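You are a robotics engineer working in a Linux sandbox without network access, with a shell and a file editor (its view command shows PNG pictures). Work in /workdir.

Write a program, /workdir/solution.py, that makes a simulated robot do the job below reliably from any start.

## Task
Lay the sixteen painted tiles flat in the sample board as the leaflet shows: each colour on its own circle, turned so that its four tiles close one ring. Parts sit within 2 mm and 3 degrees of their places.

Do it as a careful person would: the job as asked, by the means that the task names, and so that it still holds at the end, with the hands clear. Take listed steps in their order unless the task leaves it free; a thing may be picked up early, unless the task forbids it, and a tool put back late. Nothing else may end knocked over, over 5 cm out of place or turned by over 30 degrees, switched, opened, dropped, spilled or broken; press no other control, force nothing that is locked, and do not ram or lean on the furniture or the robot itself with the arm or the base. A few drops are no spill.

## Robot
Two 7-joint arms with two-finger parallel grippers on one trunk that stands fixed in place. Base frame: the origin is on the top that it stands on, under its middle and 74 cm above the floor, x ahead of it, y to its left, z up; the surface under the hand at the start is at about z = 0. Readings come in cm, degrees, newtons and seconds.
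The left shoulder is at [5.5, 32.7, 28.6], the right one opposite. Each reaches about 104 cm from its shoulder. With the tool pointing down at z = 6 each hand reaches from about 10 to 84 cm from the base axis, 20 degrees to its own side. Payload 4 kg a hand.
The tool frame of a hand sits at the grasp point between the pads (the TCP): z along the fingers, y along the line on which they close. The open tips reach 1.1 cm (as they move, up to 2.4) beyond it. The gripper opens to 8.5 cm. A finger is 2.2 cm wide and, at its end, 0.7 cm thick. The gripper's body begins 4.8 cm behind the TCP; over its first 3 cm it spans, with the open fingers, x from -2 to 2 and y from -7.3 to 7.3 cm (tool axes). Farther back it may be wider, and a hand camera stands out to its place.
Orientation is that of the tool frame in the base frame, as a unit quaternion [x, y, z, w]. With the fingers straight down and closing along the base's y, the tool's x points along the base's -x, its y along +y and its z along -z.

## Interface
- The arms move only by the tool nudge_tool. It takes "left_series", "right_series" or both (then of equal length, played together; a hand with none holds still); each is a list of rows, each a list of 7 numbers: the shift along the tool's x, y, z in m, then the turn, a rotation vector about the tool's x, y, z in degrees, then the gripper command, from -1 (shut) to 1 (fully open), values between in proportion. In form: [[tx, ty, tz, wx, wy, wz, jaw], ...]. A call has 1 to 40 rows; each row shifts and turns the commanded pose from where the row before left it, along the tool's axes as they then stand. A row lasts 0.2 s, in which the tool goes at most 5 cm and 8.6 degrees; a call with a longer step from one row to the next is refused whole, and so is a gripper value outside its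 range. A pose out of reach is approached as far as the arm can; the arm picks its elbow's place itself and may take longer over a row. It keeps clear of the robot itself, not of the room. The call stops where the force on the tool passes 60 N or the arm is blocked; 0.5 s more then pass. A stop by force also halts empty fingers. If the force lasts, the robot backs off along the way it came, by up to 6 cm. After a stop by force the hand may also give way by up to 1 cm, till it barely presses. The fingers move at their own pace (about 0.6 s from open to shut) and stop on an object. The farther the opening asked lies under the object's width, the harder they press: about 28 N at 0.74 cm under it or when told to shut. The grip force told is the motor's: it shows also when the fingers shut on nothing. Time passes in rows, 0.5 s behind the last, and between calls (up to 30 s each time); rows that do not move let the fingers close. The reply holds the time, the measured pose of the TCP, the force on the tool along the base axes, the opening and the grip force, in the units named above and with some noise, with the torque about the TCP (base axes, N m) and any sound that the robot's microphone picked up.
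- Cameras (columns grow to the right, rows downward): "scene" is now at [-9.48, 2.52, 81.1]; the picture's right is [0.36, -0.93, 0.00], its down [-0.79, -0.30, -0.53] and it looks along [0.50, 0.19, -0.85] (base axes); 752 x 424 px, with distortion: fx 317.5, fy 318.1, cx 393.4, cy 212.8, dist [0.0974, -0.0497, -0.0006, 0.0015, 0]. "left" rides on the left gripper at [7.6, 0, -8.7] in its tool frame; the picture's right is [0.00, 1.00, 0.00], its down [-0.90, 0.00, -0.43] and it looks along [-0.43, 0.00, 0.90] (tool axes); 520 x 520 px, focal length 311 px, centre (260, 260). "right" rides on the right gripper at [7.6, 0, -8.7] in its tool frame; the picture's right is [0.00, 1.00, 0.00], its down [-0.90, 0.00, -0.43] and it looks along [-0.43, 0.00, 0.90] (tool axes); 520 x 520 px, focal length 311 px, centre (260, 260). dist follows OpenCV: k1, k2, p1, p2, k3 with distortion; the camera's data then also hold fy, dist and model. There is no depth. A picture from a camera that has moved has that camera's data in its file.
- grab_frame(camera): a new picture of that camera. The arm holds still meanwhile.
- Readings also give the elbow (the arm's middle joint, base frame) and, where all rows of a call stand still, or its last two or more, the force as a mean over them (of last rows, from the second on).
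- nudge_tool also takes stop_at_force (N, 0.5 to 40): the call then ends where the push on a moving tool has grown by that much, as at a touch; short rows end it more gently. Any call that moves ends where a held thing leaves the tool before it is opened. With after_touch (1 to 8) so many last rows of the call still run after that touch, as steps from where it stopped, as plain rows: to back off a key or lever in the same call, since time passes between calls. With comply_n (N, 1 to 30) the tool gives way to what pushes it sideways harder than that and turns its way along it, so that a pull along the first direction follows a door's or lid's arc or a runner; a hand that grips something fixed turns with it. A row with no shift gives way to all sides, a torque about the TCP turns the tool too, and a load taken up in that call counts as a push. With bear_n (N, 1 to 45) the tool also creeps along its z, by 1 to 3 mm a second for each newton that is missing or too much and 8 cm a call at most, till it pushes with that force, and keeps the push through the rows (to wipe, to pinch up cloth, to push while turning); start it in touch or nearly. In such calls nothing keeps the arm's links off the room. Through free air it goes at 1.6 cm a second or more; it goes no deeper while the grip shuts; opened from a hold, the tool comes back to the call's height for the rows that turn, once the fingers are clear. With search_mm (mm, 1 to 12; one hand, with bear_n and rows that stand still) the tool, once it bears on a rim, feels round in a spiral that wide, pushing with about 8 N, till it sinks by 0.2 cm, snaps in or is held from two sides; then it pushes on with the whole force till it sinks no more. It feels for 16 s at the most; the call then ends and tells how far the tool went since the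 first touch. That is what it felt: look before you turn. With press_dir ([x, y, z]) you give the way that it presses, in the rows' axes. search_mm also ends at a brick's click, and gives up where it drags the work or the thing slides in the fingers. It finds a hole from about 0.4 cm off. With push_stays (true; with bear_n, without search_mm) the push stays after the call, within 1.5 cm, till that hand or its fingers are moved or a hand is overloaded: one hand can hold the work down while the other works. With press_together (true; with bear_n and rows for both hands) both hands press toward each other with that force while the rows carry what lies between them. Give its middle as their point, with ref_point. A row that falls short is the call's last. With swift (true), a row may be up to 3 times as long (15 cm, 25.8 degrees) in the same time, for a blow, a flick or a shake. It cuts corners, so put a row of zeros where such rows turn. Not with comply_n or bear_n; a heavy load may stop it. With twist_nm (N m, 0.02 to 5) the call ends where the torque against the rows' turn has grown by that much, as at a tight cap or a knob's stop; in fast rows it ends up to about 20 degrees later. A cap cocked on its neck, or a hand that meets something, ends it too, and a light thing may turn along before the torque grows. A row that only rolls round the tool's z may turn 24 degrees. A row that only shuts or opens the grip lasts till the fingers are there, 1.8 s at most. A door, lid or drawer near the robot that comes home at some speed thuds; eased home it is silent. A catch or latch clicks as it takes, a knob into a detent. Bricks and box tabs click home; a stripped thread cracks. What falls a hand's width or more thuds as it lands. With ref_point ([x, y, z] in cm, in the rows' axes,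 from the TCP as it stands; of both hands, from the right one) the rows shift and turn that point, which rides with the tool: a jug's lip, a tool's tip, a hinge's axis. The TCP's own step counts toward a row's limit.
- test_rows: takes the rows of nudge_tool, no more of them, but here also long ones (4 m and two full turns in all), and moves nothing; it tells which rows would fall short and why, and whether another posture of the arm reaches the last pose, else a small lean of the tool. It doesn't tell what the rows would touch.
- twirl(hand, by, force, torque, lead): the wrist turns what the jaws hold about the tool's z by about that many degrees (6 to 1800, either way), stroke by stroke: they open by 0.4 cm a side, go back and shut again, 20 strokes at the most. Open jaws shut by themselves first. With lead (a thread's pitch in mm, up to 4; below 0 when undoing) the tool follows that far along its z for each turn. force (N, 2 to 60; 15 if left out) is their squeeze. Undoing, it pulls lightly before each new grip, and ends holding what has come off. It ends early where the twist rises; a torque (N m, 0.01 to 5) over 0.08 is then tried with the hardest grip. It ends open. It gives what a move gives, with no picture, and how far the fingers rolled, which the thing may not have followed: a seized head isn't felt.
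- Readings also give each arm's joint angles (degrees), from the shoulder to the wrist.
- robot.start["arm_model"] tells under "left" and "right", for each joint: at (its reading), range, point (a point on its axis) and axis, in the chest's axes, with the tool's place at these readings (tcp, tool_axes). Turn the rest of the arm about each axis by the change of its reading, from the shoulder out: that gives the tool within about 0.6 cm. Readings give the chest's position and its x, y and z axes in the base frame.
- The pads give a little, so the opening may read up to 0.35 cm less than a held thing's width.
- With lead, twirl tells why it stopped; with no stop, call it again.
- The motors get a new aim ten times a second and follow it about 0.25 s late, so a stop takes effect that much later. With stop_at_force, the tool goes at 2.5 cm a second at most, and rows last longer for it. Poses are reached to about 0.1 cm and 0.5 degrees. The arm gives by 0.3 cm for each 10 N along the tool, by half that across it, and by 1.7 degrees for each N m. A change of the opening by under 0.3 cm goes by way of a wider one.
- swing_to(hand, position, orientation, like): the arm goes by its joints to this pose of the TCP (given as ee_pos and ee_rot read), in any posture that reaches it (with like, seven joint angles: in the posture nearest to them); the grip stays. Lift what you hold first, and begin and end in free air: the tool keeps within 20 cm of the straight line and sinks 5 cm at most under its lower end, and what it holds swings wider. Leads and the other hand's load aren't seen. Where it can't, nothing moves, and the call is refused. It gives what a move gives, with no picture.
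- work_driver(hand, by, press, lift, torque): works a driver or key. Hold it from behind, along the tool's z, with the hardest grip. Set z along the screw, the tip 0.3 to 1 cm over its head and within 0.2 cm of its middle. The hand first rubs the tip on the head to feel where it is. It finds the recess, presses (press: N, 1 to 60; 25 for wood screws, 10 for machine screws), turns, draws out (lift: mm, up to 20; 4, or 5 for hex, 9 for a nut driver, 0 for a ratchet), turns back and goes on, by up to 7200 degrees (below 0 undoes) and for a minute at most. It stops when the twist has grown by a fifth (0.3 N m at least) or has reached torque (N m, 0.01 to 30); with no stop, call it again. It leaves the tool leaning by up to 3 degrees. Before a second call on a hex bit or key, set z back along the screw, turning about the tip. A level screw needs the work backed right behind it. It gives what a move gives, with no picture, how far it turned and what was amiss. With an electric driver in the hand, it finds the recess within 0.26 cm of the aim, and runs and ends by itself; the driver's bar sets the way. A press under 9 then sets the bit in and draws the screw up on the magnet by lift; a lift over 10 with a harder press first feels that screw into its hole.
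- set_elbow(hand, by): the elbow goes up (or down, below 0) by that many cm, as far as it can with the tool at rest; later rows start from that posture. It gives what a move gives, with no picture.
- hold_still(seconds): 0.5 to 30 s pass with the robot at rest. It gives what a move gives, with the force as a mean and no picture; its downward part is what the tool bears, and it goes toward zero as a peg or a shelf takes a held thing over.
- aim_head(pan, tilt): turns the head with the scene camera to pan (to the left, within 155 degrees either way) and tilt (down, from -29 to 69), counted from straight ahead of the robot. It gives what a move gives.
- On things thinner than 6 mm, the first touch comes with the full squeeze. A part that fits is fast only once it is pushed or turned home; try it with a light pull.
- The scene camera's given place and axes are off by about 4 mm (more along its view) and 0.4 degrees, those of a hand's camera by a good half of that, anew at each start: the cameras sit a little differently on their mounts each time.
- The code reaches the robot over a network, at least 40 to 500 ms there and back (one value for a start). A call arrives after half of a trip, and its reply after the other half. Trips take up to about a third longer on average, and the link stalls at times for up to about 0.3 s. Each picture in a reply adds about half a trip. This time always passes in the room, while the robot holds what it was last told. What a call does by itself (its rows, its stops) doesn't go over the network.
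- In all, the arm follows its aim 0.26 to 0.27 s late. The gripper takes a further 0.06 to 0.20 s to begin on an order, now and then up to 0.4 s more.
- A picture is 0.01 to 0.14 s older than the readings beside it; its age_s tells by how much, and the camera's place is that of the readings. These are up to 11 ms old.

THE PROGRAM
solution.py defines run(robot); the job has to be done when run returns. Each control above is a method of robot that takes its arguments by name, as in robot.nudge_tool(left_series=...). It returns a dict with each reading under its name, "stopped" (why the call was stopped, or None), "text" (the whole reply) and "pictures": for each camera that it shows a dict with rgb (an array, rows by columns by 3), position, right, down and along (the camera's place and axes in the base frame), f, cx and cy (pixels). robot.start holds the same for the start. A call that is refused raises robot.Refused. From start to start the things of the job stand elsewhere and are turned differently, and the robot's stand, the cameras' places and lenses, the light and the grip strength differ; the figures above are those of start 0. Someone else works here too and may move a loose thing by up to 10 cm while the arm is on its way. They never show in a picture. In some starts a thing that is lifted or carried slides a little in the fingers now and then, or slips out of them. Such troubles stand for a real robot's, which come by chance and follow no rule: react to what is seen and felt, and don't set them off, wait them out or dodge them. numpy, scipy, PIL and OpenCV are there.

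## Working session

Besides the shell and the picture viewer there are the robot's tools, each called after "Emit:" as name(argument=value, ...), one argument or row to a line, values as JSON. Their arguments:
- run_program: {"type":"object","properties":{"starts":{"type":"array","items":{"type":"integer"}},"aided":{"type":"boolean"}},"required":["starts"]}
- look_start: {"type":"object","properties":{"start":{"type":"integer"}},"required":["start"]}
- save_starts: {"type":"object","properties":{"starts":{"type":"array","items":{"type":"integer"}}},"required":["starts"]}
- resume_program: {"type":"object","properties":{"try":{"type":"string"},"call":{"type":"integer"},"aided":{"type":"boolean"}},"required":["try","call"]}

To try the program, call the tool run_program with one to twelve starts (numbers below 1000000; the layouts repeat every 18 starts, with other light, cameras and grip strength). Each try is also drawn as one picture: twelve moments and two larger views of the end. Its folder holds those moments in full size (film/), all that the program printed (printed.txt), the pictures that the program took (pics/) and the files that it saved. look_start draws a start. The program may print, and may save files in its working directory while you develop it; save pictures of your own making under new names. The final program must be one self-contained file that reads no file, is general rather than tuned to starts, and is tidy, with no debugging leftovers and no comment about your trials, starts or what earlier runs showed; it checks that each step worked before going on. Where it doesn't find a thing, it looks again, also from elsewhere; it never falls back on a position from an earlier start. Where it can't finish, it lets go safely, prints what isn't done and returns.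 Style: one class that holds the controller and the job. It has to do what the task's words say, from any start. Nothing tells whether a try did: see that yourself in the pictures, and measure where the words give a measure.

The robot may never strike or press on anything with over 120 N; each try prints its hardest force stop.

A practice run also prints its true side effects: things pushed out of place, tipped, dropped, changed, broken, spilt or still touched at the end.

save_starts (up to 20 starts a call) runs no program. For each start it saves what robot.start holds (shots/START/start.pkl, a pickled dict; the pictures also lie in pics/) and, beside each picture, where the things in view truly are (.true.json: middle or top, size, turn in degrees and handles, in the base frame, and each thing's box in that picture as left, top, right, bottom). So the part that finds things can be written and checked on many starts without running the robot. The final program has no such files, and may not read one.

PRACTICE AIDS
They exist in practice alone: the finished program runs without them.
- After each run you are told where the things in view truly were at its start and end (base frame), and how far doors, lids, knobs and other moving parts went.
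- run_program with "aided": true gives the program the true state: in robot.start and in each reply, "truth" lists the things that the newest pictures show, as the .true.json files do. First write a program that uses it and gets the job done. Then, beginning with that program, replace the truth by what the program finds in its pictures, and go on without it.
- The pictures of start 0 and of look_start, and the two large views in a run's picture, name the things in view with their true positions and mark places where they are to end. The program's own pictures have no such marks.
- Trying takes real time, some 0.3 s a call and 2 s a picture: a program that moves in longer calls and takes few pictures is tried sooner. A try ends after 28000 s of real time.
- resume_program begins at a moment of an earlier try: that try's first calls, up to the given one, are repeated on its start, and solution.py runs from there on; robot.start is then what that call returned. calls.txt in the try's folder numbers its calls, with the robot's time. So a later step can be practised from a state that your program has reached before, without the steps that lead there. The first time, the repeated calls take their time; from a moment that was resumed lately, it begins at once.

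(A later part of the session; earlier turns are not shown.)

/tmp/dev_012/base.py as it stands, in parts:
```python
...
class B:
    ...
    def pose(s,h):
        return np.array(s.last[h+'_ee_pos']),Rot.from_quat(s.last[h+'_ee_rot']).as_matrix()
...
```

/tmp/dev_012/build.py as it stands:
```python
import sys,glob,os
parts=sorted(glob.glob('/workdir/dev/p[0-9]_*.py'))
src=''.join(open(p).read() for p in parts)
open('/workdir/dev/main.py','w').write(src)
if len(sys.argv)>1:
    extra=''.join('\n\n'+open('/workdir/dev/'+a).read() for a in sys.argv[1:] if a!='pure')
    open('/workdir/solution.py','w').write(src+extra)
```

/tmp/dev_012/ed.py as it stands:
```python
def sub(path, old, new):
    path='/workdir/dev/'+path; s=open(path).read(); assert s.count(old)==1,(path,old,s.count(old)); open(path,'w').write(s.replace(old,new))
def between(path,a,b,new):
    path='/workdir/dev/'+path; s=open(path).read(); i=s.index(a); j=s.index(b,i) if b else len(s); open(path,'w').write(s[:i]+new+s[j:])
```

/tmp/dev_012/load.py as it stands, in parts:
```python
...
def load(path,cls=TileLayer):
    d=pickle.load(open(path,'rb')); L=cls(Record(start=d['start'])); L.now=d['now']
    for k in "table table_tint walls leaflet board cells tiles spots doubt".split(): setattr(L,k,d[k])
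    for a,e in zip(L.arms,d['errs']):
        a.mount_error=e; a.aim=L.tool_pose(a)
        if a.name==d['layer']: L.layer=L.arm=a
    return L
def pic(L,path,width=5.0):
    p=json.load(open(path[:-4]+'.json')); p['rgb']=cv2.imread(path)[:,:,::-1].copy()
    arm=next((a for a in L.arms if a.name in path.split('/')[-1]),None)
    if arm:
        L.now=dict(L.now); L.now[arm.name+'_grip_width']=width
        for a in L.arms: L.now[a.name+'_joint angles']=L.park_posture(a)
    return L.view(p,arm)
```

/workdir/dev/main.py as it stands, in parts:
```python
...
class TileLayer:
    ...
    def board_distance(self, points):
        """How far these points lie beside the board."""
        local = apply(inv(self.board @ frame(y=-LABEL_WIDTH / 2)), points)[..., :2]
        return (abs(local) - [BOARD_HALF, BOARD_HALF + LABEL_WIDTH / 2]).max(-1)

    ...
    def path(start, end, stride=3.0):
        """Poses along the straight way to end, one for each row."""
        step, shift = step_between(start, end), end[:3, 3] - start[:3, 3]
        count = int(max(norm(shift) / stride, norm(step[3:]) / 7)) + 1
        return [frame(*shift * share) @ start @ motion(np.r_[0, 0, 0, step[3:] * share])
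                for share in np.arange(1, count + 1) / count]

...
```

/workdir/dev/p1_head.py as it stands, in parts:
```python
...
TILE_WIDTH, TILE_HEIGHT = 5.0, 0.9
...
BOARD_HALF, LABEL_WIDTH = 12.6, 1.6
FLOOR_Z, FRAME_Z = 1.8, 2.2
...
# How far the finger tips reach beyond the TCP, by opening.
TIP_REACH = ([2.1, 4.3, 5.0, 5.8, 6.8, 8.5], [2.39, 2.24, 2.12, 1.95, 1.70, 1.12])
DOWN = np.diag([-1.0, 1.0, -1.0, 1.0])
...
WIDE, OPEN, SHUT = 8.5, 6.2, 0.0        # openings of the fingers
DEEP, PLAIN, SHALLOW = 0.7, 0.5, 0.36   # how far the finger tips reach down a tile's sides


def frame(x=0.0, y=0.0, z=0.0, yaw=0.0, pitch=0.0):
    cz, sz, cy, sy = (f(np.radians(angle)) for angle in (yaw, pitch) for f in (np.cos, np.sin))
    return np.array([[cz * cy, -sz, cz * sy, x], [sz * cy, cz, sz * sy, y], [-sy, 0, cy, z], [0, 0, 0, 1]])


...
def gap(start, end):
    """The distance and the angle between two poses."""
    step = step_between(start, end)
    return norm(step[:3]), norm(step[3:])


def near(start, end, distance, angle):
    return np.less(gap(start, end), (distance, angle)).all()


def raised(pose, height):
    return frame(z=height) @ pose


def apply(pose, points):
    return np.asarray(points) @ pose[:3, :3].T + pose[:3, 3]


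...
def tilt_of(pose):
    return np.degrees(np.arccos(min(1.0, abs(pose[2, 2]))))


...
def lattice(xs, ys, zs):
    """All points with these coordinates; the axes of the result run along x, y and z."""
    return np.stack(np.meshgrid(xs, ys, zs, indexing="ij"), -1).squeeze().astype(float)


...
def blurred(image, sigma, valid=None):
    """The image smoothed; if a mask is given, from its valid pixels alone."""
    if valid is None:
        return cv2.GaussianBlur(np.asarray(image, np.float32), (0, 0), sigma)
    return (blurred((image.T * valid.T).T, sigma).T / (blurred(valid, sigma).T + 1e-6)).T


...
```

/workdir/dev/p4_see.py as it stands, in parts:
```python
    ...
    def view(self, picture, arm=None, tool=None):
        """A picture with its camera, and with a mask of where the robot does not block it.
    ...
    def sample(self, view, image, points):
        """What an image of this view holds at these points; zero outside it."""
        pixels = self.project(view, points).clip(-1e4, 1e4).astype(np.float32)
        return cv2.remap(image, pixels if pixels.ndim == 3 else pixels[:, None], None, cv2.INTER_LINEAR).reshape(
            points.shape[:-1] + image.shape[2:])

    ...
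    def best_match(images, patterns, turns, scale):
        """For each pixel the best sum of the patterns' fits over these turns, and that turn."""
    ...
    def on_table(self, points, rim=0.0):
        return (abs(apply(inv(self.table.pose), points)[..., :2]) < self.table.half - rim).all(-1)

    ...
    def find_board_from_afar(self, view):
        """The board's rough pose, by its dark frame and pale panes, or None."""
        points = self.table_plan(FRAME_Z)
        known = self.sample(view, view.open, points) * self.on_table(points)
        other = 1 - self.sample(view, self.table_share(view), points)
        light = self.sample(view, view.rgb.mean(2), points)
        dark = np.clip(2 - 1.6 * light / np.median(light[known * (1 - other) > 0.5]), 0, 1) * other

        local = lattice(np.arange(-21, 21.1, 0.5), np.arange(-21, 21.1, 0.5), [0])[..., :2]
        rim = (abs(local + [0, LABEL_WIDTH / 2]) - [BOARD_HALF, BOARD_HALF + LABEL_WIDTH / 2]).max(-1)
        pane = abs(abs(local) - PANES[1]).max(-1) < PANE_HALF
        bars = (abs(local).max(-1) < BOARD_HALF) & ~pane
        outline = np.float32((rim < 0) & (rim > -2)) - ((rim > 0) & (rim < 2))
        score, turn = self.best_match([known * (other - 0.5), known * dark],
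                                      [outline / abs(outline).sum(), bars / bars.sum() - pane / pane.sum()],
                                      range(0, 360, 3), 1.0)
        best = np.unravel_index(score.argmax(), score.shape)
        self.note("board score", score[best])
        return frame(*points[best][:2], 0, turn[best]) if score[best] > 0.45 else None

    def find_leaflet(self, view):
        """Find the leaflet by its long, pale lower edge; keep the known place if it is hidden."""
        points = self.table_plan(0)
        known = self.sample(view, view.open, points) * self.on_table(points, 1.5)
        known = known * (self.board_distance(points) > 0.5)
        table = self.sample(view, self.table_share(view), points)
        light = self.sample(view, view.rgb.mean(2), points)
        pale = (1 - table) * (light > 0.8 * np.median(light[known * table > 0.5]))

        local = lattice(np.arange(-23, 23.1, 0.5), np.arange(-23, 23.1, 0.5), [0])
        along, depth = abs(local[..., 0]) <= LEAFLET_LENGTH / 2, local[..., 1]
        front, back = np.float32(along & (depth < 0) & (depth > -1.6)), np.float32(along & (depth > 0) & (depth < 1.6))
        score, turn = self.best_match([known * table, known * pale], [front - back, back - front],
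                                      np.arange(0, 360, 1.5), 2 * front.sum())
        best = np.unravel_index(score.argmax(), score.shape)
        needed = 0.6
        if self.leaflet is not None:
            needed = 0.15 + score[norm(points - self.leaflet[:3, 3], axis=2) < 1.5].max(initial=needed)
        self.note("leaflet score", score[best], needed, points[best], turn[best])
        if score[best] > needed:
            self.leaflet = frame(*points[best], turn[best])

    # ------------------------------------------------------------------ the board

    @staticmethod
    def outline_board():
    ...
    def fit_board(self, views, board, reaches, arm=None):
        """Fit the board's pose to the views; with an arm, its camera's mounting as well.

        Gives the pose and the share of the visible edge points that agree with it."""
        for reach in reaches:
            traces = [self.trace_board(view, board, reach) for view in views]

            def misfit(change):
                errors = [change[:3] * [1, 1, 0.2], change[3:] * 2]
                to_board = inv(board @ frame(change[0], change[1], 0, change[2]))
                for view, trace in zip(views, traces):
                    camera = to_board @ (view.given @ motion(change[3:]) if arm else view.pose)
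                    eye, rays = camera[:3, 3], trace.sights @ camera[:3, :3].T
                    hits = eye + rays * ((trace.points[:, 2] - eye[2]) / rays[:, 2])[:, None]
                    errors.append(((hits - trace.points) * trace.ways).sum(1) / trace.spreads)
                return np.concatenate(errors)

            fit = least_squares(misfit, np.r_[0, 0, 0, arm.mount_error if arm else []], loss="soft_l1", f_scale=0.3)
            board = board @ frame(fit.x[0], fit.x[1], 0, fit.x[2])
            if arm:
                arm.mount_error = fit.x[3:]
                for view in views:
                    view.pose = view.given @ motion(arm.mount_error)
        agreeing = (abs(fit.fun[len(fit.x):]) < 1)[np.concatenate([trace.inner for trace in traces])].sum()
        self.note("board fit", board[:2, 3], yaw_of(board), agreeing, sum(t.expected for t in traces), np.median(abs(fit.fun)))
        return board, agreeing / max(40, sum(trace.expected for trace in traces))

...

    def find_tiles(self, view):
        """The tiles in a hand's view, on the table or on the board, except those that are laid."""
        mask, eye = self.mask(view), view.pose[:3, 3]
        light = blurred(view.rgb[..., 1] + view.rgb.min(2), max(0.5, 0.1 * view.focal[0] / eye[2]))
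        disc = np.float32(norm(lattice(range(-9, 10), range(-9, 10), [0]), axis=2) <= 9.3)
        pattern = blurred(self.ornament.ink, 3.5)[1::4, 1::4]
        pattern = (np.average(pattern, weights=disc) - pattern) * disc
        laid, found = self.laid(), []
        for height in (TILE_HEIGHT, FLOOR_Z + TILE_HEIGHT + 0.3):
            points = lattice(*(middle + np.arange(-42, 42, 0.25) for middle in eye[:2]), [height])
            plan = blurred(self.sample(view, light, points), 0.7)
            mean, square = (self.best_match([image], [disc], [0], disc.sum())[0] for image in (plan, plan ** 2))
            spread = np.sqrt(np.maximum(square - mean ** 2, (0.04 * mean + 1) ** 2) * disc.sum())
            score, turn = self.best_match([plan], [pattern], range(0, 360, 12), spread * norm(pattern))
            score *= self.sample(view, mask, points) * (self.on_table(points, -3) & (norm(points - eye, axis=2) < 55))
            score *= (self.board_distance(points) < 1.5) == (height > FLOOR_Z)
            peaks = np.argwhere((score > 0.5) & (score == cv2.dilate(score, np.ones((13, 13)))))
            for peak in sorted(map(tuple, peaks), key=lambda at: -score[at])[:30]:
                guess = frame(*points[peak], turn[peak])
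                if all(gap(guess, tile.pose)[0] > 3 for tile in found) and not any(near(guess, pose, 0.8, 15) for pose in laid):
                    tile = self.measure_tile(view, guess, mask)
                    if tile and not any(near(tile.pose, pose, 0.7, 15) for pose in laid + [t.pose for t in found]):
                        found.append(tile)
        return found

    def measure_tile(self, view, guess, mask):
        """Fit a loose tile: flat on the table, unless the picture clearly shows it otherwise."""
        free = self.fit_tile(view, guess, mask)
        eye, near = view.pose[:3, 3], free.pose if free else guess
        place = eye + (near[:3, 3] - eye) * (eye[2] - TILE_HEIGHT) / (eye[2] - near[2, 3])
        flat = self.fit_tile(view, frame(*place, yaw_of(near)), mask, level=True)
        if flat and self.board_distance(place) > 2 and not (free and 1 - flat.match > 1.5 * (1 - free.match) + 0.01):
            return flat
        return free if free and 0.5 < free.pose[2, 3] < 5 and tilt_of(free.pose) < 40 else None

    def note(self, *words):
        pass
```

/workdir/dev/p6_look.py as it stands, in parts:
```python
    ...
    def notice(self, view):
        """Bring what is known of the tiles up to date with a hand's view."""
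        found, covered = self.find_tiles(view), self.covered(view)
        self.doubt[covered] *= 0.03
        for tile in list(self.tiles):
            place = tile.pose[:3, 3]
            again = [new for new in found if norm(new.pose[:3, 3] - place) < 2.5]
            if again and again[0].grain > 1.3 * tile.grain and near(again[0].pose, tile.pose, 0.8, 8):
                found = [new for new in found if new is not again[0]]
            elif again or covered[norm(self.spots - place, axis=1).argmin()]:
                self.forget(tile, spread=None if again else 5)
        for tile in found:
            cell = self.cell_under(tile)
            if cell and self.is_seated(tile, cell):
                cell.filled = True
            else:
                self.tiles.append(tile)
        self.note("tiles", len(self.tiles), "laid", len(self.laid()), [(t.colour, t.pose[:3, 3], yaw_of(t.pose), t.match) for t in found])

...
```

```bash
cd /workdir/dev; python3 - <<'E'
from ed import *
sub('p1_head.py','''DEEP, PLAIN, SHALLOW = 0.7, 0.5, 0.36   # how far the finger tips reach down a tile's sides
''','''DEEP, PLAIN, SHALLOW, SCANT = 0.7, 0.6, 0.5, 0.3    # how far the finger tips reach down a tile's sides
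''')
sub('p1_head.py','''TIP_REACH = ([2.1, 4.3, 5.0, 5.8, 6.8, 8.5], [2.39, 2.24, 2.12, 1.95, 1.70, 1.12])''','''TIP_REACH = ([2.1, 4.3, 5.0, 5.8, 6.8, 8.5], [2.39, 2.24, 2.12, 1.95, 1.70, 1.12])''')
# --- seeing
between('p4_see.py','    def find_tiles','    def measure_tile','''    def tile_planes(self, eye):
        """Where a tile's face may be, as a pose and half sizes: on the table, on the board, leaning on it."""
        planes = [(frame(*eye[:2], TILE_HEIGHT), (42, 42)), (raised(self.board, FRAME_Z + TILE_HEIGHT), (17, 18))]
        for quarter, slope in product(range(4), (25, 45)):
            edge = frame(yaw=90 * quarter) @ frame(BOARD_HALF + LABEL_WIDTH * (quarter == 3), 0, FRAME_Z, pitch=slope)
            planes.append((self.board @ edge @ frame(1.5, 0, TILE_HEIGHT), (5, 18)))
        return planes

    def find_tiles(self, view):
        """The tiles in a hand's view, except those that are laid."""
        mask, eye = self.mask(view), view.pose[:3, 3]
        light = blurred(view.rgb[..., 1] + view.rgb.min(2), max(0.5, 0.1 * view.focal[0] / eye[2]))
        disc = np.float32(norm(lattice(range(-9, 10), range(-9, 10), [0]), axis=2) <= 9.3)
        pattern = blurred(self.ornament.ink, 3.5)[1::4, 1::4]
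        pattern = (np.average(pattern, weights=disc) - pattern) * disc
        laid, found = self.laid(), []
        for plane, halves in self.tile_planes(eye):
            local = lattice(*(np.arange(-half, half, 0.25) for half in halves), [0])
            points = apply(plane, local)
            plan = blurred(self.sample(view, light, points), 0.7)
            mean, square = (self.best_match([image], [disc], [0], disc.sum())[0] for image in (plan, plan ** 2))
            spread = np.sqrt(np.maximum(square - mean ** 2, (0.04 * mean + 1) ** 2) * disc.sum())
            score, turn = self.best_match([plan], [pattern], range(0, 360, 12), spread * norm(pattern))
            if tilt_of(plane) > 1:
                mask = self.mask(view, laid + [tile.pose for tile in found])
            score *= self.sample(view, mask, points) * (abs(local[..., :2]) < np.subtract(halves, 2.5)).all(-1)
            score *= self.on_table(points, -3) & (norm(points - eye, axis=2) < 55)
            score *= (self.board_distance(points) > 1.5) | (plane[2, 3] > TILE_HEIGHT)
            peaks = np.argwhere((score > 0.5) & (score == cv2.dilate(score, np.ones((13, 13)))))
            for peak in sorted(map(tuple, peaks), key=lambda at: -score[at])[:30]:
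                guess = plane @ frame(*local[peak], turn[peak])
                known = laid + [tile.pose for tile in found]
                if any(gap(guess, tile.pose)[0] < 3 for tile in found) or any(near(guess, pose, 0.9, 15) for pose in laid):
                    continue
                tile = self.measure_tile(view, guess, mask)
                if tile and not any(near(tile.pose, pose, 0.7, 15) for pose in known):
                    found.append(tile)
        return found

''')
sub('p4_see.py','tilt_of(free.pose) < 40 else','tilt_of(free.pose) < 60 else')
sub('p4_see.py','''        return board, agreeing / max(40, sum(trace.expected for trace in traces))''','''        return board, (agreeing + 3) / (sum(trace.expected for trace in traces) + 3)''')
between('p4_see.py','''        best = np.unravel_index(score.argmax(), score.shape)
        needed = 0.6''','''    # ------------------------------------------------------------------ the board''','''        needed = 0.6
        if self.leaflet is not None:
            shift = norm(points - self.leaflet[:3, 3], axis=2)
            score, needed = score * (shift < 20), 0.15 + score[shift < 1.5].max(initial=needed)
        best = np.unravel_index(score.argmax(), score.shape)
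        self.note("leaflet score", score[best], needed, points[best], turn[best])
        if score[best] > needed:
            self.leaflet = frame(*points[best], turn[best])

''')
sub('p6_look.py','''        self.doubt[covered] *= 0.03
''','''        self.doubt[covered] *= np.where(self.board_distance(self.spots[covered]) < 4, 0.3, 0.03)
''')
E
python3 build.py; cat > /tmp/a.py <<'E'
import sys,re; sys.path.insert(0,'/workdir/dev')
from load import *
L=load('/workdir/runs/014_start15/end.pkl'); L.tiles=[]
for c in L.cells:
    if c.colour=='grey' and (L.board@c.pose)[0,3]<18: c.filled=False
for f in sorted(glob.glob('/workdir/runs/014_start15/pics/*_right.png')):
    n=int(f.split('/')[-1][:3])
    if 380<=n<=505:
        t=time.time(); v=pic(L,f,6.2); r=L.find_tiles(v)
        r=[x for x in r if x.pose[1,3]<28]
        if r: print(n,[(x.colour,x.pose[:3,3],round(tilt_of(x.pose)),round(x.match,2)) for x in r],round(time.time()-t,1))
        if n==390 and r: np.save('/tmp/lean.npy',r[0].pose)
E
python3 /tmp/a.py
```

```text
380 [('grey', array([14.42,  3.68,  3.09]), 1, np.float64(0.97))] 1.5
383 [('grey', array([14.42,  3.64,  3.11]), 0, np.float64(0.96))] 1.2
390 [('grey', array([13.76,  0.5 ,  2.15]), 40, np.float64(0.97))] 1.5
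404 [('grey', array([13.82,  0.65,  2.16]), 40, np.float64(0.95))] 1.4
445 [('grey', array([15.29,  5.55,  2.65]), 1, np.float64(0.97)), ('grey', array([13.66, -0.46,  1.85]), 28, np.float64(0.97))] 1.3
449 [('grey', array([15.28,  5.51,  2.6 ]), 1, np.float64(0.96)), ('grey', array([13.65, -0.51,  1.75]), 29, np.float64(0.97))] 2.0
451 [('grey', array([15.32,  5.67,  2.59]), 0, np.float64(0.97)), ('grey', array([13.69, -0.32,  1.83]), 29, np.float64(0.97))] 1.7
469 [('grey', array([15.31,  5.66,  2.65]), 0, np.float64(0.96)), ('grey', array([13.65, -0.3 ,  1.84]), 29, np.float64(0.96))] 1.9
478 [('grey', array([15.34,  5.52,  2.54]), 1, np.float64(0.97)), ('grey', array([13.7 , -0.5 ,  1.71]), 28, np.float64(0.97))] 1.8
488 [('grey', array([15.24,  5.56,  2.63]), 1, np.float64(0.96))] 1.9
490 [('grey', array([15.26,  5.61,  2.71]), 0, np.float64(0.98))] 1.3
492 [('grey', array([15.19,  5.54,  2.62]), 0, np.float64(0.97))] 1.7
494 [('grey', array([15.2 ,  5.57,  2.57]), 0, np.float64(0.97)), ('grey', array([13.57, -0.41,  1.82]), 29, np.float64(0.97))] 3.4
500 [('grey', array([13.66, -0.48,  1.77]), 28, np.float64(0.97)), ('grey', array([15.29,  5.53,  2.51]), 1, np.float64(0.91))] 1.5
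504 [('grey', array([13.64, -0.45,  1.86]), 28, np.float64(0.98)), ('grey', array([15.27,  5.53,  2.69]), 1, np.float64(0.98))] 0.9
```

```bash
cd /workdir; ls; ls dev; wc -l dev/p*.py; cat dev/build.py; cat dev/debug.py
```

```text
dev
lay
pics
runs
shots
solution.py
start0
base.py
build.py
debug.py
ed.py
fake.py
fitboard.py
fitstrokes.py
geo.py
ink.npy
load.py
main.py
mktemplate.py
mont.py
p1_head.py
p2_kin.py
p3_move.py
p4_see.py
p5_plan.py
p6_look.py
p7_job.py
t_cover.py
t_hand.py
t_inhand.py
t_probe.py
t_route.py
t_scene.py
x0.npy
x_depth.py
x_offset.py
x_probe.py
x_survey.py
  155 dev/p1_head.py
  244 dev/p2_kin.py
  116 dev/p3_move.py
  377 dev/p4_see.py
  127 dev/p5_plan.py
  143 dev/p6_look.py
  200 dev/p7_job.py
 1362 total
import sys,glob,os
parts=sorted(glob.glob('/workdir/dev/p[0-9]_*.py'))
src=''.join(open(p).read() for p in parts)
open('/workdir/dev/main.py','w').write(src)
if len(sys.argv)>1:
    extra=''.join('\n\n'+open('/workdir/dev/'+a).read() for a in sys.argv[1:] if a!='pure')
    open('/workdir/solution.py','w').write(src+extra)
import time, pickle
np.set_printoptions(suppress=True, precision=2, linewidth=220)
def fmt(w):
    if isinstance(w, (float, np.floating)): return f"{w:.3f}"
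    if isinstance(w, (list, tuple)): return "[" + " ".join(fmt(x) for x in w) + "]"
    return str(w)
class Debug(TileLayer):
    calls = 0
    def note(self, *words):
        print(f"{self.now['clock']:.0f}s/{time.time()-T0:.0f}r/{time.process_time()-P0:.0f}c #{self.calls}", *map(fmt, words), flush=True, file=LOG)
    def command(self, name, aim, **a):
        t=self.now['clock']; stop = super().command(name, aim, **a); self.calls += 1
        e = step_between(aim, self.tool_pose(self.arm))
        dq = abs(self.posture(self.arm) - a['like']).max() if 'like' in a else 0
        if VERBOSE or stop or dq > 2: self.note("  ", name, self.arm.name, aim[:3, 3], "err", e, "dq", dq, "dt", self.now['clock']-t, stop, self.now[self.arm.name+'_grip_width'], self.posture(self.arm).round(), "room", self.table and self.clearance(self.arm, self.posture(self.arm)[None], self.board is not None)[0])
        return stop
    def swing(self, tool, posture):
        ok = super().swing(tool, posture)
        if not ok: self.note("REFUSED", self.arm.name, self.posture(self.arm).round(), posture.round(), tool[:3, 3], self.clearance(self.arm, np.linspace(self.posture(self.arm), posture, 9)))
        return ok
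    def can_glide(self, path):
        ok = super().can_glide(path); self.calls += 1
        if not ok: self.note("NOGLIDE", self.robot.test_rows(**{self.arm.name + "_series": self.rows(self.arm.aim, path[:40])})["text"][:300], self.arm.shunned[-1][:3, 3])
        return ok
    def photo(self, arm=None):
        self.calls += 1
        return super().photo(arm)
    def find_missing_tiles(self):
        first = not hasattr(self, 'dumped'); super().find_missing_tiles()
        if first: self.dumped = True; self.dump('survey')
    def dump(self, name):
        pickle.dump(dict(start=self.robot.start, now=self.now, layer=self.layer and self.layer.name, errs=[a.mount_error for a in self.arms],
                         **{k: getattr(self, k) for k in "table table_tint walls leaflet board cells tiles spots doubt".split()}), open(name + '.pkl', 'wb'))
LOG = open("log.txt", "w")
T0, P0, VERBOSE = time.time(), time.process_time(), True
def run(robot):
    L = Debug(robot)
    try: L.work(); print(len(L.laid()), "laid", round(time.time()-T0), "s real", round(time.process_time()-P0), "s cpu")
    finally: L.dump('end')
```

```bash
cd /workdir/dev; cat p1_head.py p2_kin.py
```

```text
"""Lay the sixteen painted tiles in the sample board, colour by colour as the leaflet shows.

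Lengths are in cm and angles in degrees.  A pose is a 4 x 4 matrix, in the base frame unless
said otherwise.  A tile's pose sits in the middle of its painted face, with the centre of its
quarter ring at the corner towards -x, -y.  The board's pose sits on the table, under the
middle of its four panes, with the label towards -y.
"""
import re
from contextlib import suppress
from itertools import islice, product
from types import SimpleNamespace as Record

import cv2
import numpy as np
from numpy.linalg import inv, norm
from scipy.interpolate import make_interp_spline
from scipy.optimize import least_squares, linear_sum_assignment
from scipy.sparse.csgraph import dijkstra
from scipy.spatial import cKDTree
from scipy.spatial.distance import cdist
from scipy.spatial.transform import Rotation

# The colours in the leaflet's order, each with the share of red, green and blue that it absorbs.
INKS = {"orange": (0.03, 0.36, 0.85), "blue": (0.82, 0.60, 0.18),
        "green": (0.80, 0.38, 0.74), "grey": (0.60, 0.57, 0.51)}

TILE_WIDTH, TILE_HEIGHT = 5.0, 0.9
# One half of a tile's ornament, from the ring's corner: (darkness, half width, course).
STROKES = [
    (0.99, 0.13, [(0.74, 0.91), (1.30, 1.74), (1.49, 2.42), (1.33, 3.25), (0.82, 3.58), (0.52, 3.16)]),
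    (0.77, 0.09, [(4.41, 4.73), (3.72, 4.53), (3.20, 4.46), (3.07, 4.19), (3.43, 3.99)]),
    (0.77, 0.09, [(1.36, 1.35), (1.90, 2.19), (2.02, 2.59), (1.97, 2.92)]),
    (0.73, 0.09, [(0.48, 1.39), (0.72, 1.89), (0.66, 2.31)]),
    (0.74, 0.10, [(2.39, 4.72), (2.70, 4.80), (3.30, 4.83)]),
    (1.00, 0.10, [(1.72, 1.72), (2.46, 2.46)]), (0.74, 0.11, [(3.76, 3.76), (4.33, 4.33)]),
    (0.30, 0.42, [(1.16, 1.16), (2.10, 2.10)]), (0.25, 0.14, [(0.17, 0.17), (0.91, 0.91)]),
    (1.00, 0.29, [(0.67, 3.20)]), (1.00, 0.20, [(1.90, 3.20)]), (1.00, 0.26, [(2.65, 2.65)]),
    (1.00, 0.13, [(0.55, 2.20)]), (0.95, 0.08, [(1.89, 4.84)]), (0.34, 0.46, [(4.93, 4.93)])]

BOARD_HALF, LABEL_WIDTH = 12.6, 1.6
FLOOR_Z, FRAME_Z = 1.8, 2.2
PANES = np.array([(-6.0, 6.0), (6.0, 6.0), (-6.0, -6.0), (6.0, -6.0)])
PANE_HALF, CELL_OFFSET, CIRCLE_RADII = 5.21, 2.65, (4.12, 4.6)

# The leaflet's stand: its length, and its profile as (depth behind the front edge, height).
LEAFLET_LENGTH, LEAFLET_PROFILE = 42.0, [(0.0, 0.0), (13.3, 26.7), (14.6, 26.7), (19.5, 0.0)]

# The robot as balls.  Upright arm: (link, height, offset along the bending axes, radius).
ARM_BALLS = [(0, 4, 0, 4.9), (0, 11, 0, 4.9), (1, 17, 0, 4.9), (1, 23, 0, 5.2),
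             (1, 28.6, 2.4, 5.2), (1, 28.6, -2.4, 5.2), (2, 36, 0, 5.6), (2, 42, 0, 5.0),
             (2, 48, 0, 4.9), (3, 54, 0, 4.9), (3, 60, 0, 5.0), (3, 65, 0, 5.4),
             (3, 70.7, 2.2, 5.1), (3, 70.7, -2.2, 5.1), (4, 77, 0, 5.2), (4, 83, 0, 4.6),
             (4, 89, 0, 4.1), (5, 95, 0, 4.2), (5, 102.1, 1.5, 4.2), (5, 102.1, -1.5, 4.2),
             (6, 107, 0, 4.2), (6, 112, 0, 4.0), (6, 117, 0, 4.0)]
# Hand, in the tool frame, and the head's mast, in the base frame: (x, y, z, radius).
HAND_BALLS = [(5, 2.2, -17, 3.0), (5, -2.2, -17, 3.0), (4.8, 0, -12.3, 2.2), (7.8, 0, -9.8, 2.9),
              (-4, 0, -12.5, 2.0), (0, 0, -11.5, 4.2), (0, 0, -7.8, 3.6),
              (0, 4.7, -5.8, 2.5), (0, -4.7, -5.8, 2.5)]
FINGER_BALLS = [(0, 4.0, -2.2, 1.9), (0, -4.0, -2.2, 1.9), (0, 3.4, 0.7, 1.3), (0, -3.4, 0.7, 1.3)]
MAST_BALLS = ([(0, 0, 2, 5.0), (0, 0, 5, 4.8), (-10, 0, 78, 11.0)]
              + [(x, y, 10.3, 2.4) for x in np.arange(-10, 5.8, 2.6) for y in (-0.9, 0.9)]
              + [(1.2 - 0.17 * z, 0, z, 2.4) for z in np.arange(13, 70, 3.0)])
# How far the finger tips reach beyond the TCP, by opening.
TIP_REACH = ([2.1, 4.3, 5.0, 5.8, 6.8, 8.5], [2.39, 2.24, 2.12, 1.95, 1.70, 1.12])
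DOWN = np.diag([-1.0, 1.0, -1.0, 1.0])

ATTEMPTS = 8       # how often the job is taken up again after trouble
MARGIN = 1.0       # room kept round the arm
SELF_GAP = 1.6     # further room between the arms' parts, where the robot keeps clear by itself
CARRY_Z = 5.2      # height of a carried tile's face
WIDE, OPEN, SHUT = 8.5, 6.2, 0.0        # openings of the fingers
DEEP, PLAIN, SHALLOW, SCANT = 0.7, 0.6, 0.5, 0.3    # how far the finger tips reach down a tile's sides


def frame(x=0.0, y=0.0, z=0.0, yaw=0.0, pitch=0.0):
    cz, sz, cy, sy = (f(np.radians(angle)) for angle in (yaw, pitch) for f in (np.cos, np.sin))
    return np.array([[cz * cy, -sz, cz * sy, x], [sz * cy, cz, sz * sy, y], [-sy, 0, cy, z], [0, 0, 0, 1]])


def motion(step):
    """The pose made of a shift and a rotation vector."""
    pose = frame(*step[:3])
    pose[:3, :3] = Rotation.from_rotvec(step[3:], degrees=True).as_matrix()
    return pose


def step_between(start, end):
    """The shift and rotation vector, in the axes of start, that lead to end."""
    change = inv(start) @ end
    return np.r_[change[:3, 3], Rotation.from_matrix(change[:3, :3]).as_rotvec(degrees=True)]


def gap(start, end):
    """The distance and the angle between two poses."""
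    step = step_between(start, end)
    return norm(step[:3]), norm(step[3:])


def near(start, end, distance, angle):
    return np.less(gap(start, end), (distance, angle)).all()


def raised(pose, height):
    return frame(z=height) @ pose


def apply(pose, points):
    return np.asarray(points) @ pose[:3, :3].T + pose[:3, 3]


def yaw_of(pose):
    return np.degrees(np.arctan2(pose[1, 0] - pose[0, 1], pose[0, 0] + pose[1, 1]))


def tilt_of(pose):
    return np.degrees(np.arccos(min(1.0, abs(pose[2, 2]))))


def wrapped(angle):
    return (angle + 180) % 360 - 180


def lattice(xs, ys, zs):
    """All points with these coordinates; the axes of the result run along x, y and z."""
    return np.stack(np.meshgrid(xs, ys, zs, indexing="ij"), -1).squeeze().astype(float)


def circle(angles):
    return np.c_[np.cos(np.radians(angles)), np.sin(np.radians(angles)), np.zeros(len(angles))]


def blurred(image, sigma, valid=None):
    """The image smoothed; if a mask is given, from its valid pixels alone."""
    if valid is None:
        return cv2.GaussianBlur(np.asarray(image, np.float32), (0, 0), sigma)
    return (blurred((image.T * valid.T).T, sigma).T / (blurred(valid, sigma).T + 1e-6)).T


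class TileLayer:
    """The controller of the two arms, and the job."""

    def __init__(self, robot):
        self.robot, self.now = robot, robot.start
        self.random = np.random.default_rng(0)
        self.arms = [self.model_arm(name) for name in ("right", "left")]
        self.arm = self.arms[0]     # the arm at work; the other one is parked
        self.layer = None           # the arm that lays the tiles; the other one only fetches
        self.ornament = self.paint_ornament()
        self.outlines = self.outline_board()
        self.table_tint = self.table = self.walls = self.leaflet = self.board = None
        self.cells = []             # the sixteen places in the board
        self.tiles = []             # the tiles that lie loose
        self.held = None            # the tile in the fingers, with its pose in the tool frame
        self.spots = self.doubt = None   # points on the table, and how likely a tile hides at each

    # ------------------------------------------------------------------ the arms' geometry

    def model_arm(self, name):
        """An arm's joints and balls, as they stand when it is upright."""
        model = self.now["arm_model"][name]
        axes = np.array(model["axis"]) / norm(model["axis"], axis=1)[:, None]
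        points = np.array(model["point"]) + self.now["chest position"]
        tool = frame(*np.add(model["tcp"], self.now["chest position"]))
        tool[:3, :3] = Rotation.from_matrix(np.transpose(model["tool_axes"])).as_matrix()
        arm = Record(name=name, limits=np.array(model["range"]), screws=self.screws(axes, points))
        back = self.links(arm, -np.array([model["at"]]))[0]
        arm.axes = np.array([link[:3, :3] @ axis for link, axis in zip(back, axes)])
        arm.points = np.array([apply(link, point) for link, point in zip(back, points)])
        arm.screws, arm.tool = self.screws(arm.axes, arm.points), back[7] @ tool
        arm.shoulder = np.r_[arm.points[0, :2], arm.points[1, 2]]
        arm.lengths = np.diff([*arm.points[1::2, 2], arm.tool[2, 3]])
        arm.signs = np.sign(arm.axes.sum(1))

        balls = np.array([(link, arm.shoulder[0], arm.shoulder[1] + side, height, radius)
                          for link, height, side, radius in ARM_BALLS]
                         + [(7, *apply(arm.tool, ball[:3]), ball[3]) for ball in HAND_BALLS + FINGER_BALLS])
        arm.ball_link, arm.ball_centre, arm.ball_radius = balls[:, 0].astype(int), balls[:, 1:4], balls[:, 4]
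        arm.ball_pairs = np.nonzero(balls[:, None, 3] - balls[None, :, 3] > 40)

        arm.aim, arm.opening = self.tool_pose(arm), self.now[name + "_grip_width"]
        arm.mount = inv(arm.aim) @ self.camera_pose(self.now["pictures"][name])
        arm.mount_error, arm.parked = np.zeros(6), False
        arm.shunned = []    # poses of the tool that the robot could not get to
        return arm

    @staticmethod
    def screws(axes, points):
        screws = np.zeros((7, 4, 4))
        screws[:, :3, :3] = np.cross(np.eye(3), axes[:, None])
        screws[:, :3, 3] = np.cross(points, axes)
        return screws

    @staticmethod
    def links(arm, postures):
        """For each posture, how the foot and the seven links have moved from upright."""
        angles = np.radians(postures)[:, :, None, None]
        turns = np.eye(4) + np.sin(angles) * arm.screws + (1 - np.cos(angles)) * (arm.screws @ arm.screws)
        links = np.tile(np.eye(4), (len(postures), 8, 1, 1))
        for joint in range(7):
            links[:, joint + 1] = links[:, joint] @ turns[:, joint]
        return links

    def tools(self, arm, postures):
        return self.links(arm, postures)[:, 7] @ arm.tool

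    def balls(self, arm, postures):
        links = self.links(arm, postures)[:, arm.ball_link, :3]
        return np.einsum("nbij,bj->nbi", links[..., :3], arm.ball_centre) + links[..., 3]

    def converge(self, arm, postures, goals, rounds):
        """Bring the tool to the goals by the least joint motion; tell which postures got there."""
        for _ in range(rounds):
            links = self.links(arm, postures)
            tools = links[:, 7] @ arm.tool
            axes = np.einsum("njab,jb->nja", links[:, :7, :3, :3], arm.axes)
            points = np.einsum("njab,jb->nja", links[:, :7, :3, :3], arm.points) + links[:, :7, :3, 3]
            jacobian = np.concatenate([np.cross(axes, tools[:, None, :3, 3] - points), 30 * axes], 2)
            turn = 15 * np.cross(tools[:, :3, :3], goals[..., :3, :3], axis=-2).sum(2)
            error = np.concatenate([goals[..., :3, 3] - tools[:, :3, 3], turn], 1)
            pull = np.linalg.solve(jacobian.transpose(0, 2, 1) @ jacobian + 0.02 * np.eye(6), error[..., None])
            postures = postures + np.clip(np.degrees(jacobian @ pull)[..., 0], -15, 15)
        return postures, norm(error, axis=1) < 0.15

    def postures(self, arm, goals):
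        """The postures that reach these tool poses, each with the index of its pose."""
        goals = np.reshape(goals, (-1, 4, 4))
        upper, fore, hand = arm.lengths
        spans = goals[:, :3, 3] - hand * goals[:, :3, 2] - arm.shoulder
        near = [i for i, span in enumerate(spans) if 24 < norm(span) < upper + fore - 0.15]
        if not near:
            return np.zeros((0, 7)), np.zeros(0, int)
        index, swivel = np.array(list(product(near, range(-75, 76, 15)))).T
        span, swivel = spans[index], np.radians(swivel)[:, None]
        length = norm(span, axis=1, keepdims=True)
        side = np.cross([0, 0, 1], span)
        side /= norm(side, axis=1, keepdims=True) + 1e-9
        along = (upper ** 2 - fore ** 2 + length ** 2) / (2 * length)
        elbow = along * span / length + np.sqrt(upper ** 2 - along ** 2) * (
            np.cos(swivel) * np.cross(span / length, side) + np.sin(swivel) * side)

        angles, turned = [], Rotation.identity(len(index))
        wanted = Rotation.from_matrix(goals[index, :3, :3] @ arm.tool[:3, :3].T)
        for direction in (elbow, span - elbow, goals[index, :3, 2]):
            x, y, z = turned.inv().apply(direction).T
            angles += [np.arctan2(y, x), np.arctan2(np.hypot(x, y), z)]
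            turned = turned * Rotation.from_euler("ZY", np.transpose(angles[-2:]))
        angles = np.degrees([*angles, (turned.inv() * wanted).as_rotvec()[:, 2]]).T
        for bend in (1, 5):     # the shoulder and the wrist may each bend the other way round
            twin = angles.copy()
            twin[:, bend] *= -1
            twin[:, [bend - 1, bend + 1]] += 180
            angles, index = np.r_[angles, twin], np.r_[index, index]
        angles = wrapped(angles)
        unwound = (abs(angles[:, 0] + angles[:, 2]) < 160) & ((angles[:, 1] > 0) | (abs(angles[:, 0]) < 60))
        postures = angles * arm.signs
        good = unwound & (self.joint_room(arm, postures) > 0)
        postures, reached = self.converge(arm, postures[good], goals[index[good]], 4)
        reached &= self.joint_room(arm, postures) > 3
        return postures[reached], index[good][reached]

    @staticmethod
    def joint_room(arm, postures):
        return np.minimum(postures - arm.limits[:, 0], arm.limits[:, 1] - postures).min(-1)

    def follow(self, arm, postures, path):
        """The postures that the arm goes through along a path, from each of these starts."""
        course, able = [postures], np.ones(len(postures), bool)
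        for pose in path:
            postures, reached = self.converge(arm, postures, pose, 3)
            able &= reached & (self.joint_room(arm, postures) > 3) & (abs(postures - course[-1]).max(1) < 14)
            course.append(postures)
            if not able.any():
                break
        return np.stack(course, 1), able

    # ------------------------------------------------------------------ room to move

    def robot_balls(self, without=None):
        """The mast and the arms as centres and radii.  An arm parks before the other one moves."""
        mast, arms = np.array(MAST_BALLS), [arm for arm in self.arms if arm is not without]
        postures = [self.park_posture(arm) if without and arm is self.arm else self.posture(arm) for arm in arms]
        return (np.vstack([mast[:, :3]] + [self.balls(arm, q[None])[0] for arm, q in zip(arms, postures)]),
                np.concatenate([mast[:, 3]] + [arm.ball_radius for arm in arms]))

    def leaflet_distance(self, points):
        if self.leaflet is None:    # until it is found, it may stand anywhere ahead
            return np.maximum(points[..., 2] - LEAFLET_PROFILE[1][1], 22 - points[..., 0])
        local = apply(inv(self.leaflet), points)
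        profile = np.array(LEAFLET_PROFILE)
        sides, offsets = np.diff(profile, axis=0), local[..., None, 1:] - profile[:-1]
        outside = ((offsets @ [[0, -1], [1, 0]] * sides).sum(-1) / norm(sides, axis=1)).max(-1)
        return np.hypot(outside.clip(0), (abs(local[..., 0]) - LEAFLET_LENGTH / 2 - 1.2).clip(0))

    def free_distance(self, arm, points):
        """How far these points are from the leaflet, the walls and the rest of the robot."""
        centres, radii = self.robot_balls(without=arm)
        radii[len(MAST_BALLS):] += SELF_GAP
        robot = (cdist(points.reshape(-1, 3), centres) - radii).min(1).reshape(points.shape[:-1])
        flat = apply(inv(self.table.pose), points)[..., :2]
        walls = np.minimum(flat - self.walls[0], self.walls[1] - flat).min(-1)
        return np.minimum(np.minimum(robot, walls), self.leaflet_distance(points))

    def board_distance(self, points):
        """How far these points lie beside the board."""
        local = apply(inv(self.board @ frame(y=-LABEL_WIDTH / 2)), points)[..., :2]
        return (abs(local) - [BOARD_HALF, BOARD_HALF + LABEL_WIDTH / 2]).max(-1)

    def clearance(self, arm, postures, working=False):
        """The room round the arm in each posture.  Working fingers may come down to the table."""
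        balls = self.balls(arm, postures)
        first, second = arm.ball_pairs
        own = norm(balls[:, first] - balls[:, second], axis=2) - arm.ball_radius[first] - arm.ball_radius[second]
        room, hand = own.min(1) - SELF_GAP, arm.ball_link == 7
        for tool in arm.shunned:
            there = apply(tool @ inv(arm.tool), arm.ball_centre[hand])
            room = np.minimum(room, norm(balls[:, hand] - there, axis=2).max(1) - 2)
        moving = arm.ball_link > 1
        balls, radii = balls[:, moving], arm.ball_radius[moving]
        height = balls[..., 2] - FLOOR_Z - TILE_HEIGHT
        if working:
            height += FLOOR_Z * (self.board_distance(balls) > radii)
            height[:, -len(FINGER_BALLS):] = np.inf
        return np.minimum(room, (np.minimum(height, self.free_distance(arm, balls)) - radii).min(1))

    def finger_room(self, tool, opening, others):
        """The height of the fingers above the table, the board and these tiles, at any grip."""
        points = apply(tool, np.vstack([
            lattice([-1.15, -0.6, 0, 0.6, 1.15], np.outer([-1, 1], width / 2 + np.array([0.05, 0.4, 0.8])).ravel(),
                    np.interp(width, *TIP_REACH) - np.array([0, 0.6, 1.2, 2.0])).reshape(-1, 3)
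            for width in (TILE_WIDTH, opening)]))
        ground = FRAME_Z * (self.board_distance(points) < 0.15)
        for pose in others:
            local = apply(inv(pose), points)
            over = abs(local[:, :2]).max(1) < TILE_WIDTH / 2 + 0.15
            ground = np.maximum(ground, over * (points[:, 2] - local[:, 2]))
        return (points[:, 2] - ground).min()

    def swing_is_clear(self, arm, start, end):
        """Whether the margin is kept on the way; near an end that lacks it, less will do."""
        span = abs(end - start).max()
        for stride in (15, 2):
            turned = np.linspace(0, span, 3 + int(span / stride))
            room = self.clearance(arm, np.linspace(start, end, len(turned)))
            if (room < np.minimum(room[0] + turned / 20, room[-1] + turned[::-1] / 20).clip(max=MARGIN + 0.2) - 0.2).any():
                return False
        return True

    def route(self, arm, goal):
        """Postures that lead from the present one to the goal by clear swings, or None."""
        ends = np.array([self.posture(arm), goal])
        if self.swing_is_clear(arm, *ends):
            return [goal]
        stops, lifted, tools = [self.park_posture(arm)[None]], ends, self.tools(arm, ends)
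        for height in range(4, 37, 4):
            lifted = self.converge(arm, lifted, frame(z=height) @ tools, 3)[0]
            if height % 12 == 4:
                stops.append(lifted)
        upright = ends * arm.signs     # straightened, the shoulder and the wrist can turn on the spot
        upright[:, 1::2] = np.sign(upright[:, 1::2]) * [0, 20, 12]
        stops.append(upright * arm.signs)
        upright[:, 2], upright[:, 3] = np.clip(-20 * np.sign(arm.shoulder[1]) - upright[:, 0], -165, 165), 42
        stops.append(upright := upright * arm.signs)
        for (first, second), spread in product([lifted, *zip(ends, ends), *zip(lifted, upright)], (10, 30)):
            share = self.random.random((100, 1))
            stops.append(share * first + (1 - share) * second + self.random.normal(0, spread, (100, 7)))
        stops = np.vstack([ends] + [some[(self.joint_room(arm, some) > 5)
                                         & (self.clearance(arm, some) > MARGIN + 1)][:15] for some in stops])
        cost, clear = cdist(stops, stops) + 20, set()
        for _ in range(1000):
            before = dijkstra(cost, indices=0, return_predecessors=True)[1]
            if before[1] < 0:
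                break
            path = [1]
            while path[0] != 0:
                path.insert(0, before[path[0]])
            for leg in zip(path, path[1:]):
                if leg not in clear and not self.swing_is_clear(arm, *stops[list(leg)]):
                    cost[leg] = cost[leg[::-1]] = 0
                    break
                clear.add(leg)
            else:
                return stops[path[1:]]
        return None

    def park_posture(self, arm):
        """Upright, with the hand high up: out of the other arm's way and the head's view."""
        side = np.sign(arm.shoulder[1])
        return np.array([-40 * side, 11, 36 * side, 42, 0, 85, 0]) * arm.signs

    def clear_postures(self, arm, tools, working=False):
        """The postures with room round the arm that reach these poses, each with its pose's index."""
        postures, index = self.postures(arm, tools)
        clear = self.clearance(arm, postures, working) > MARGIN
        return postures[clear], index[clear]

    def effort(self, arm, postures):
        """Roughly the seconds that it takes to get to each of these postures."""
        return abs(postures - self.posture(arm)).max(-1) / 15 + 20 * (arm is not self.arm)
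```

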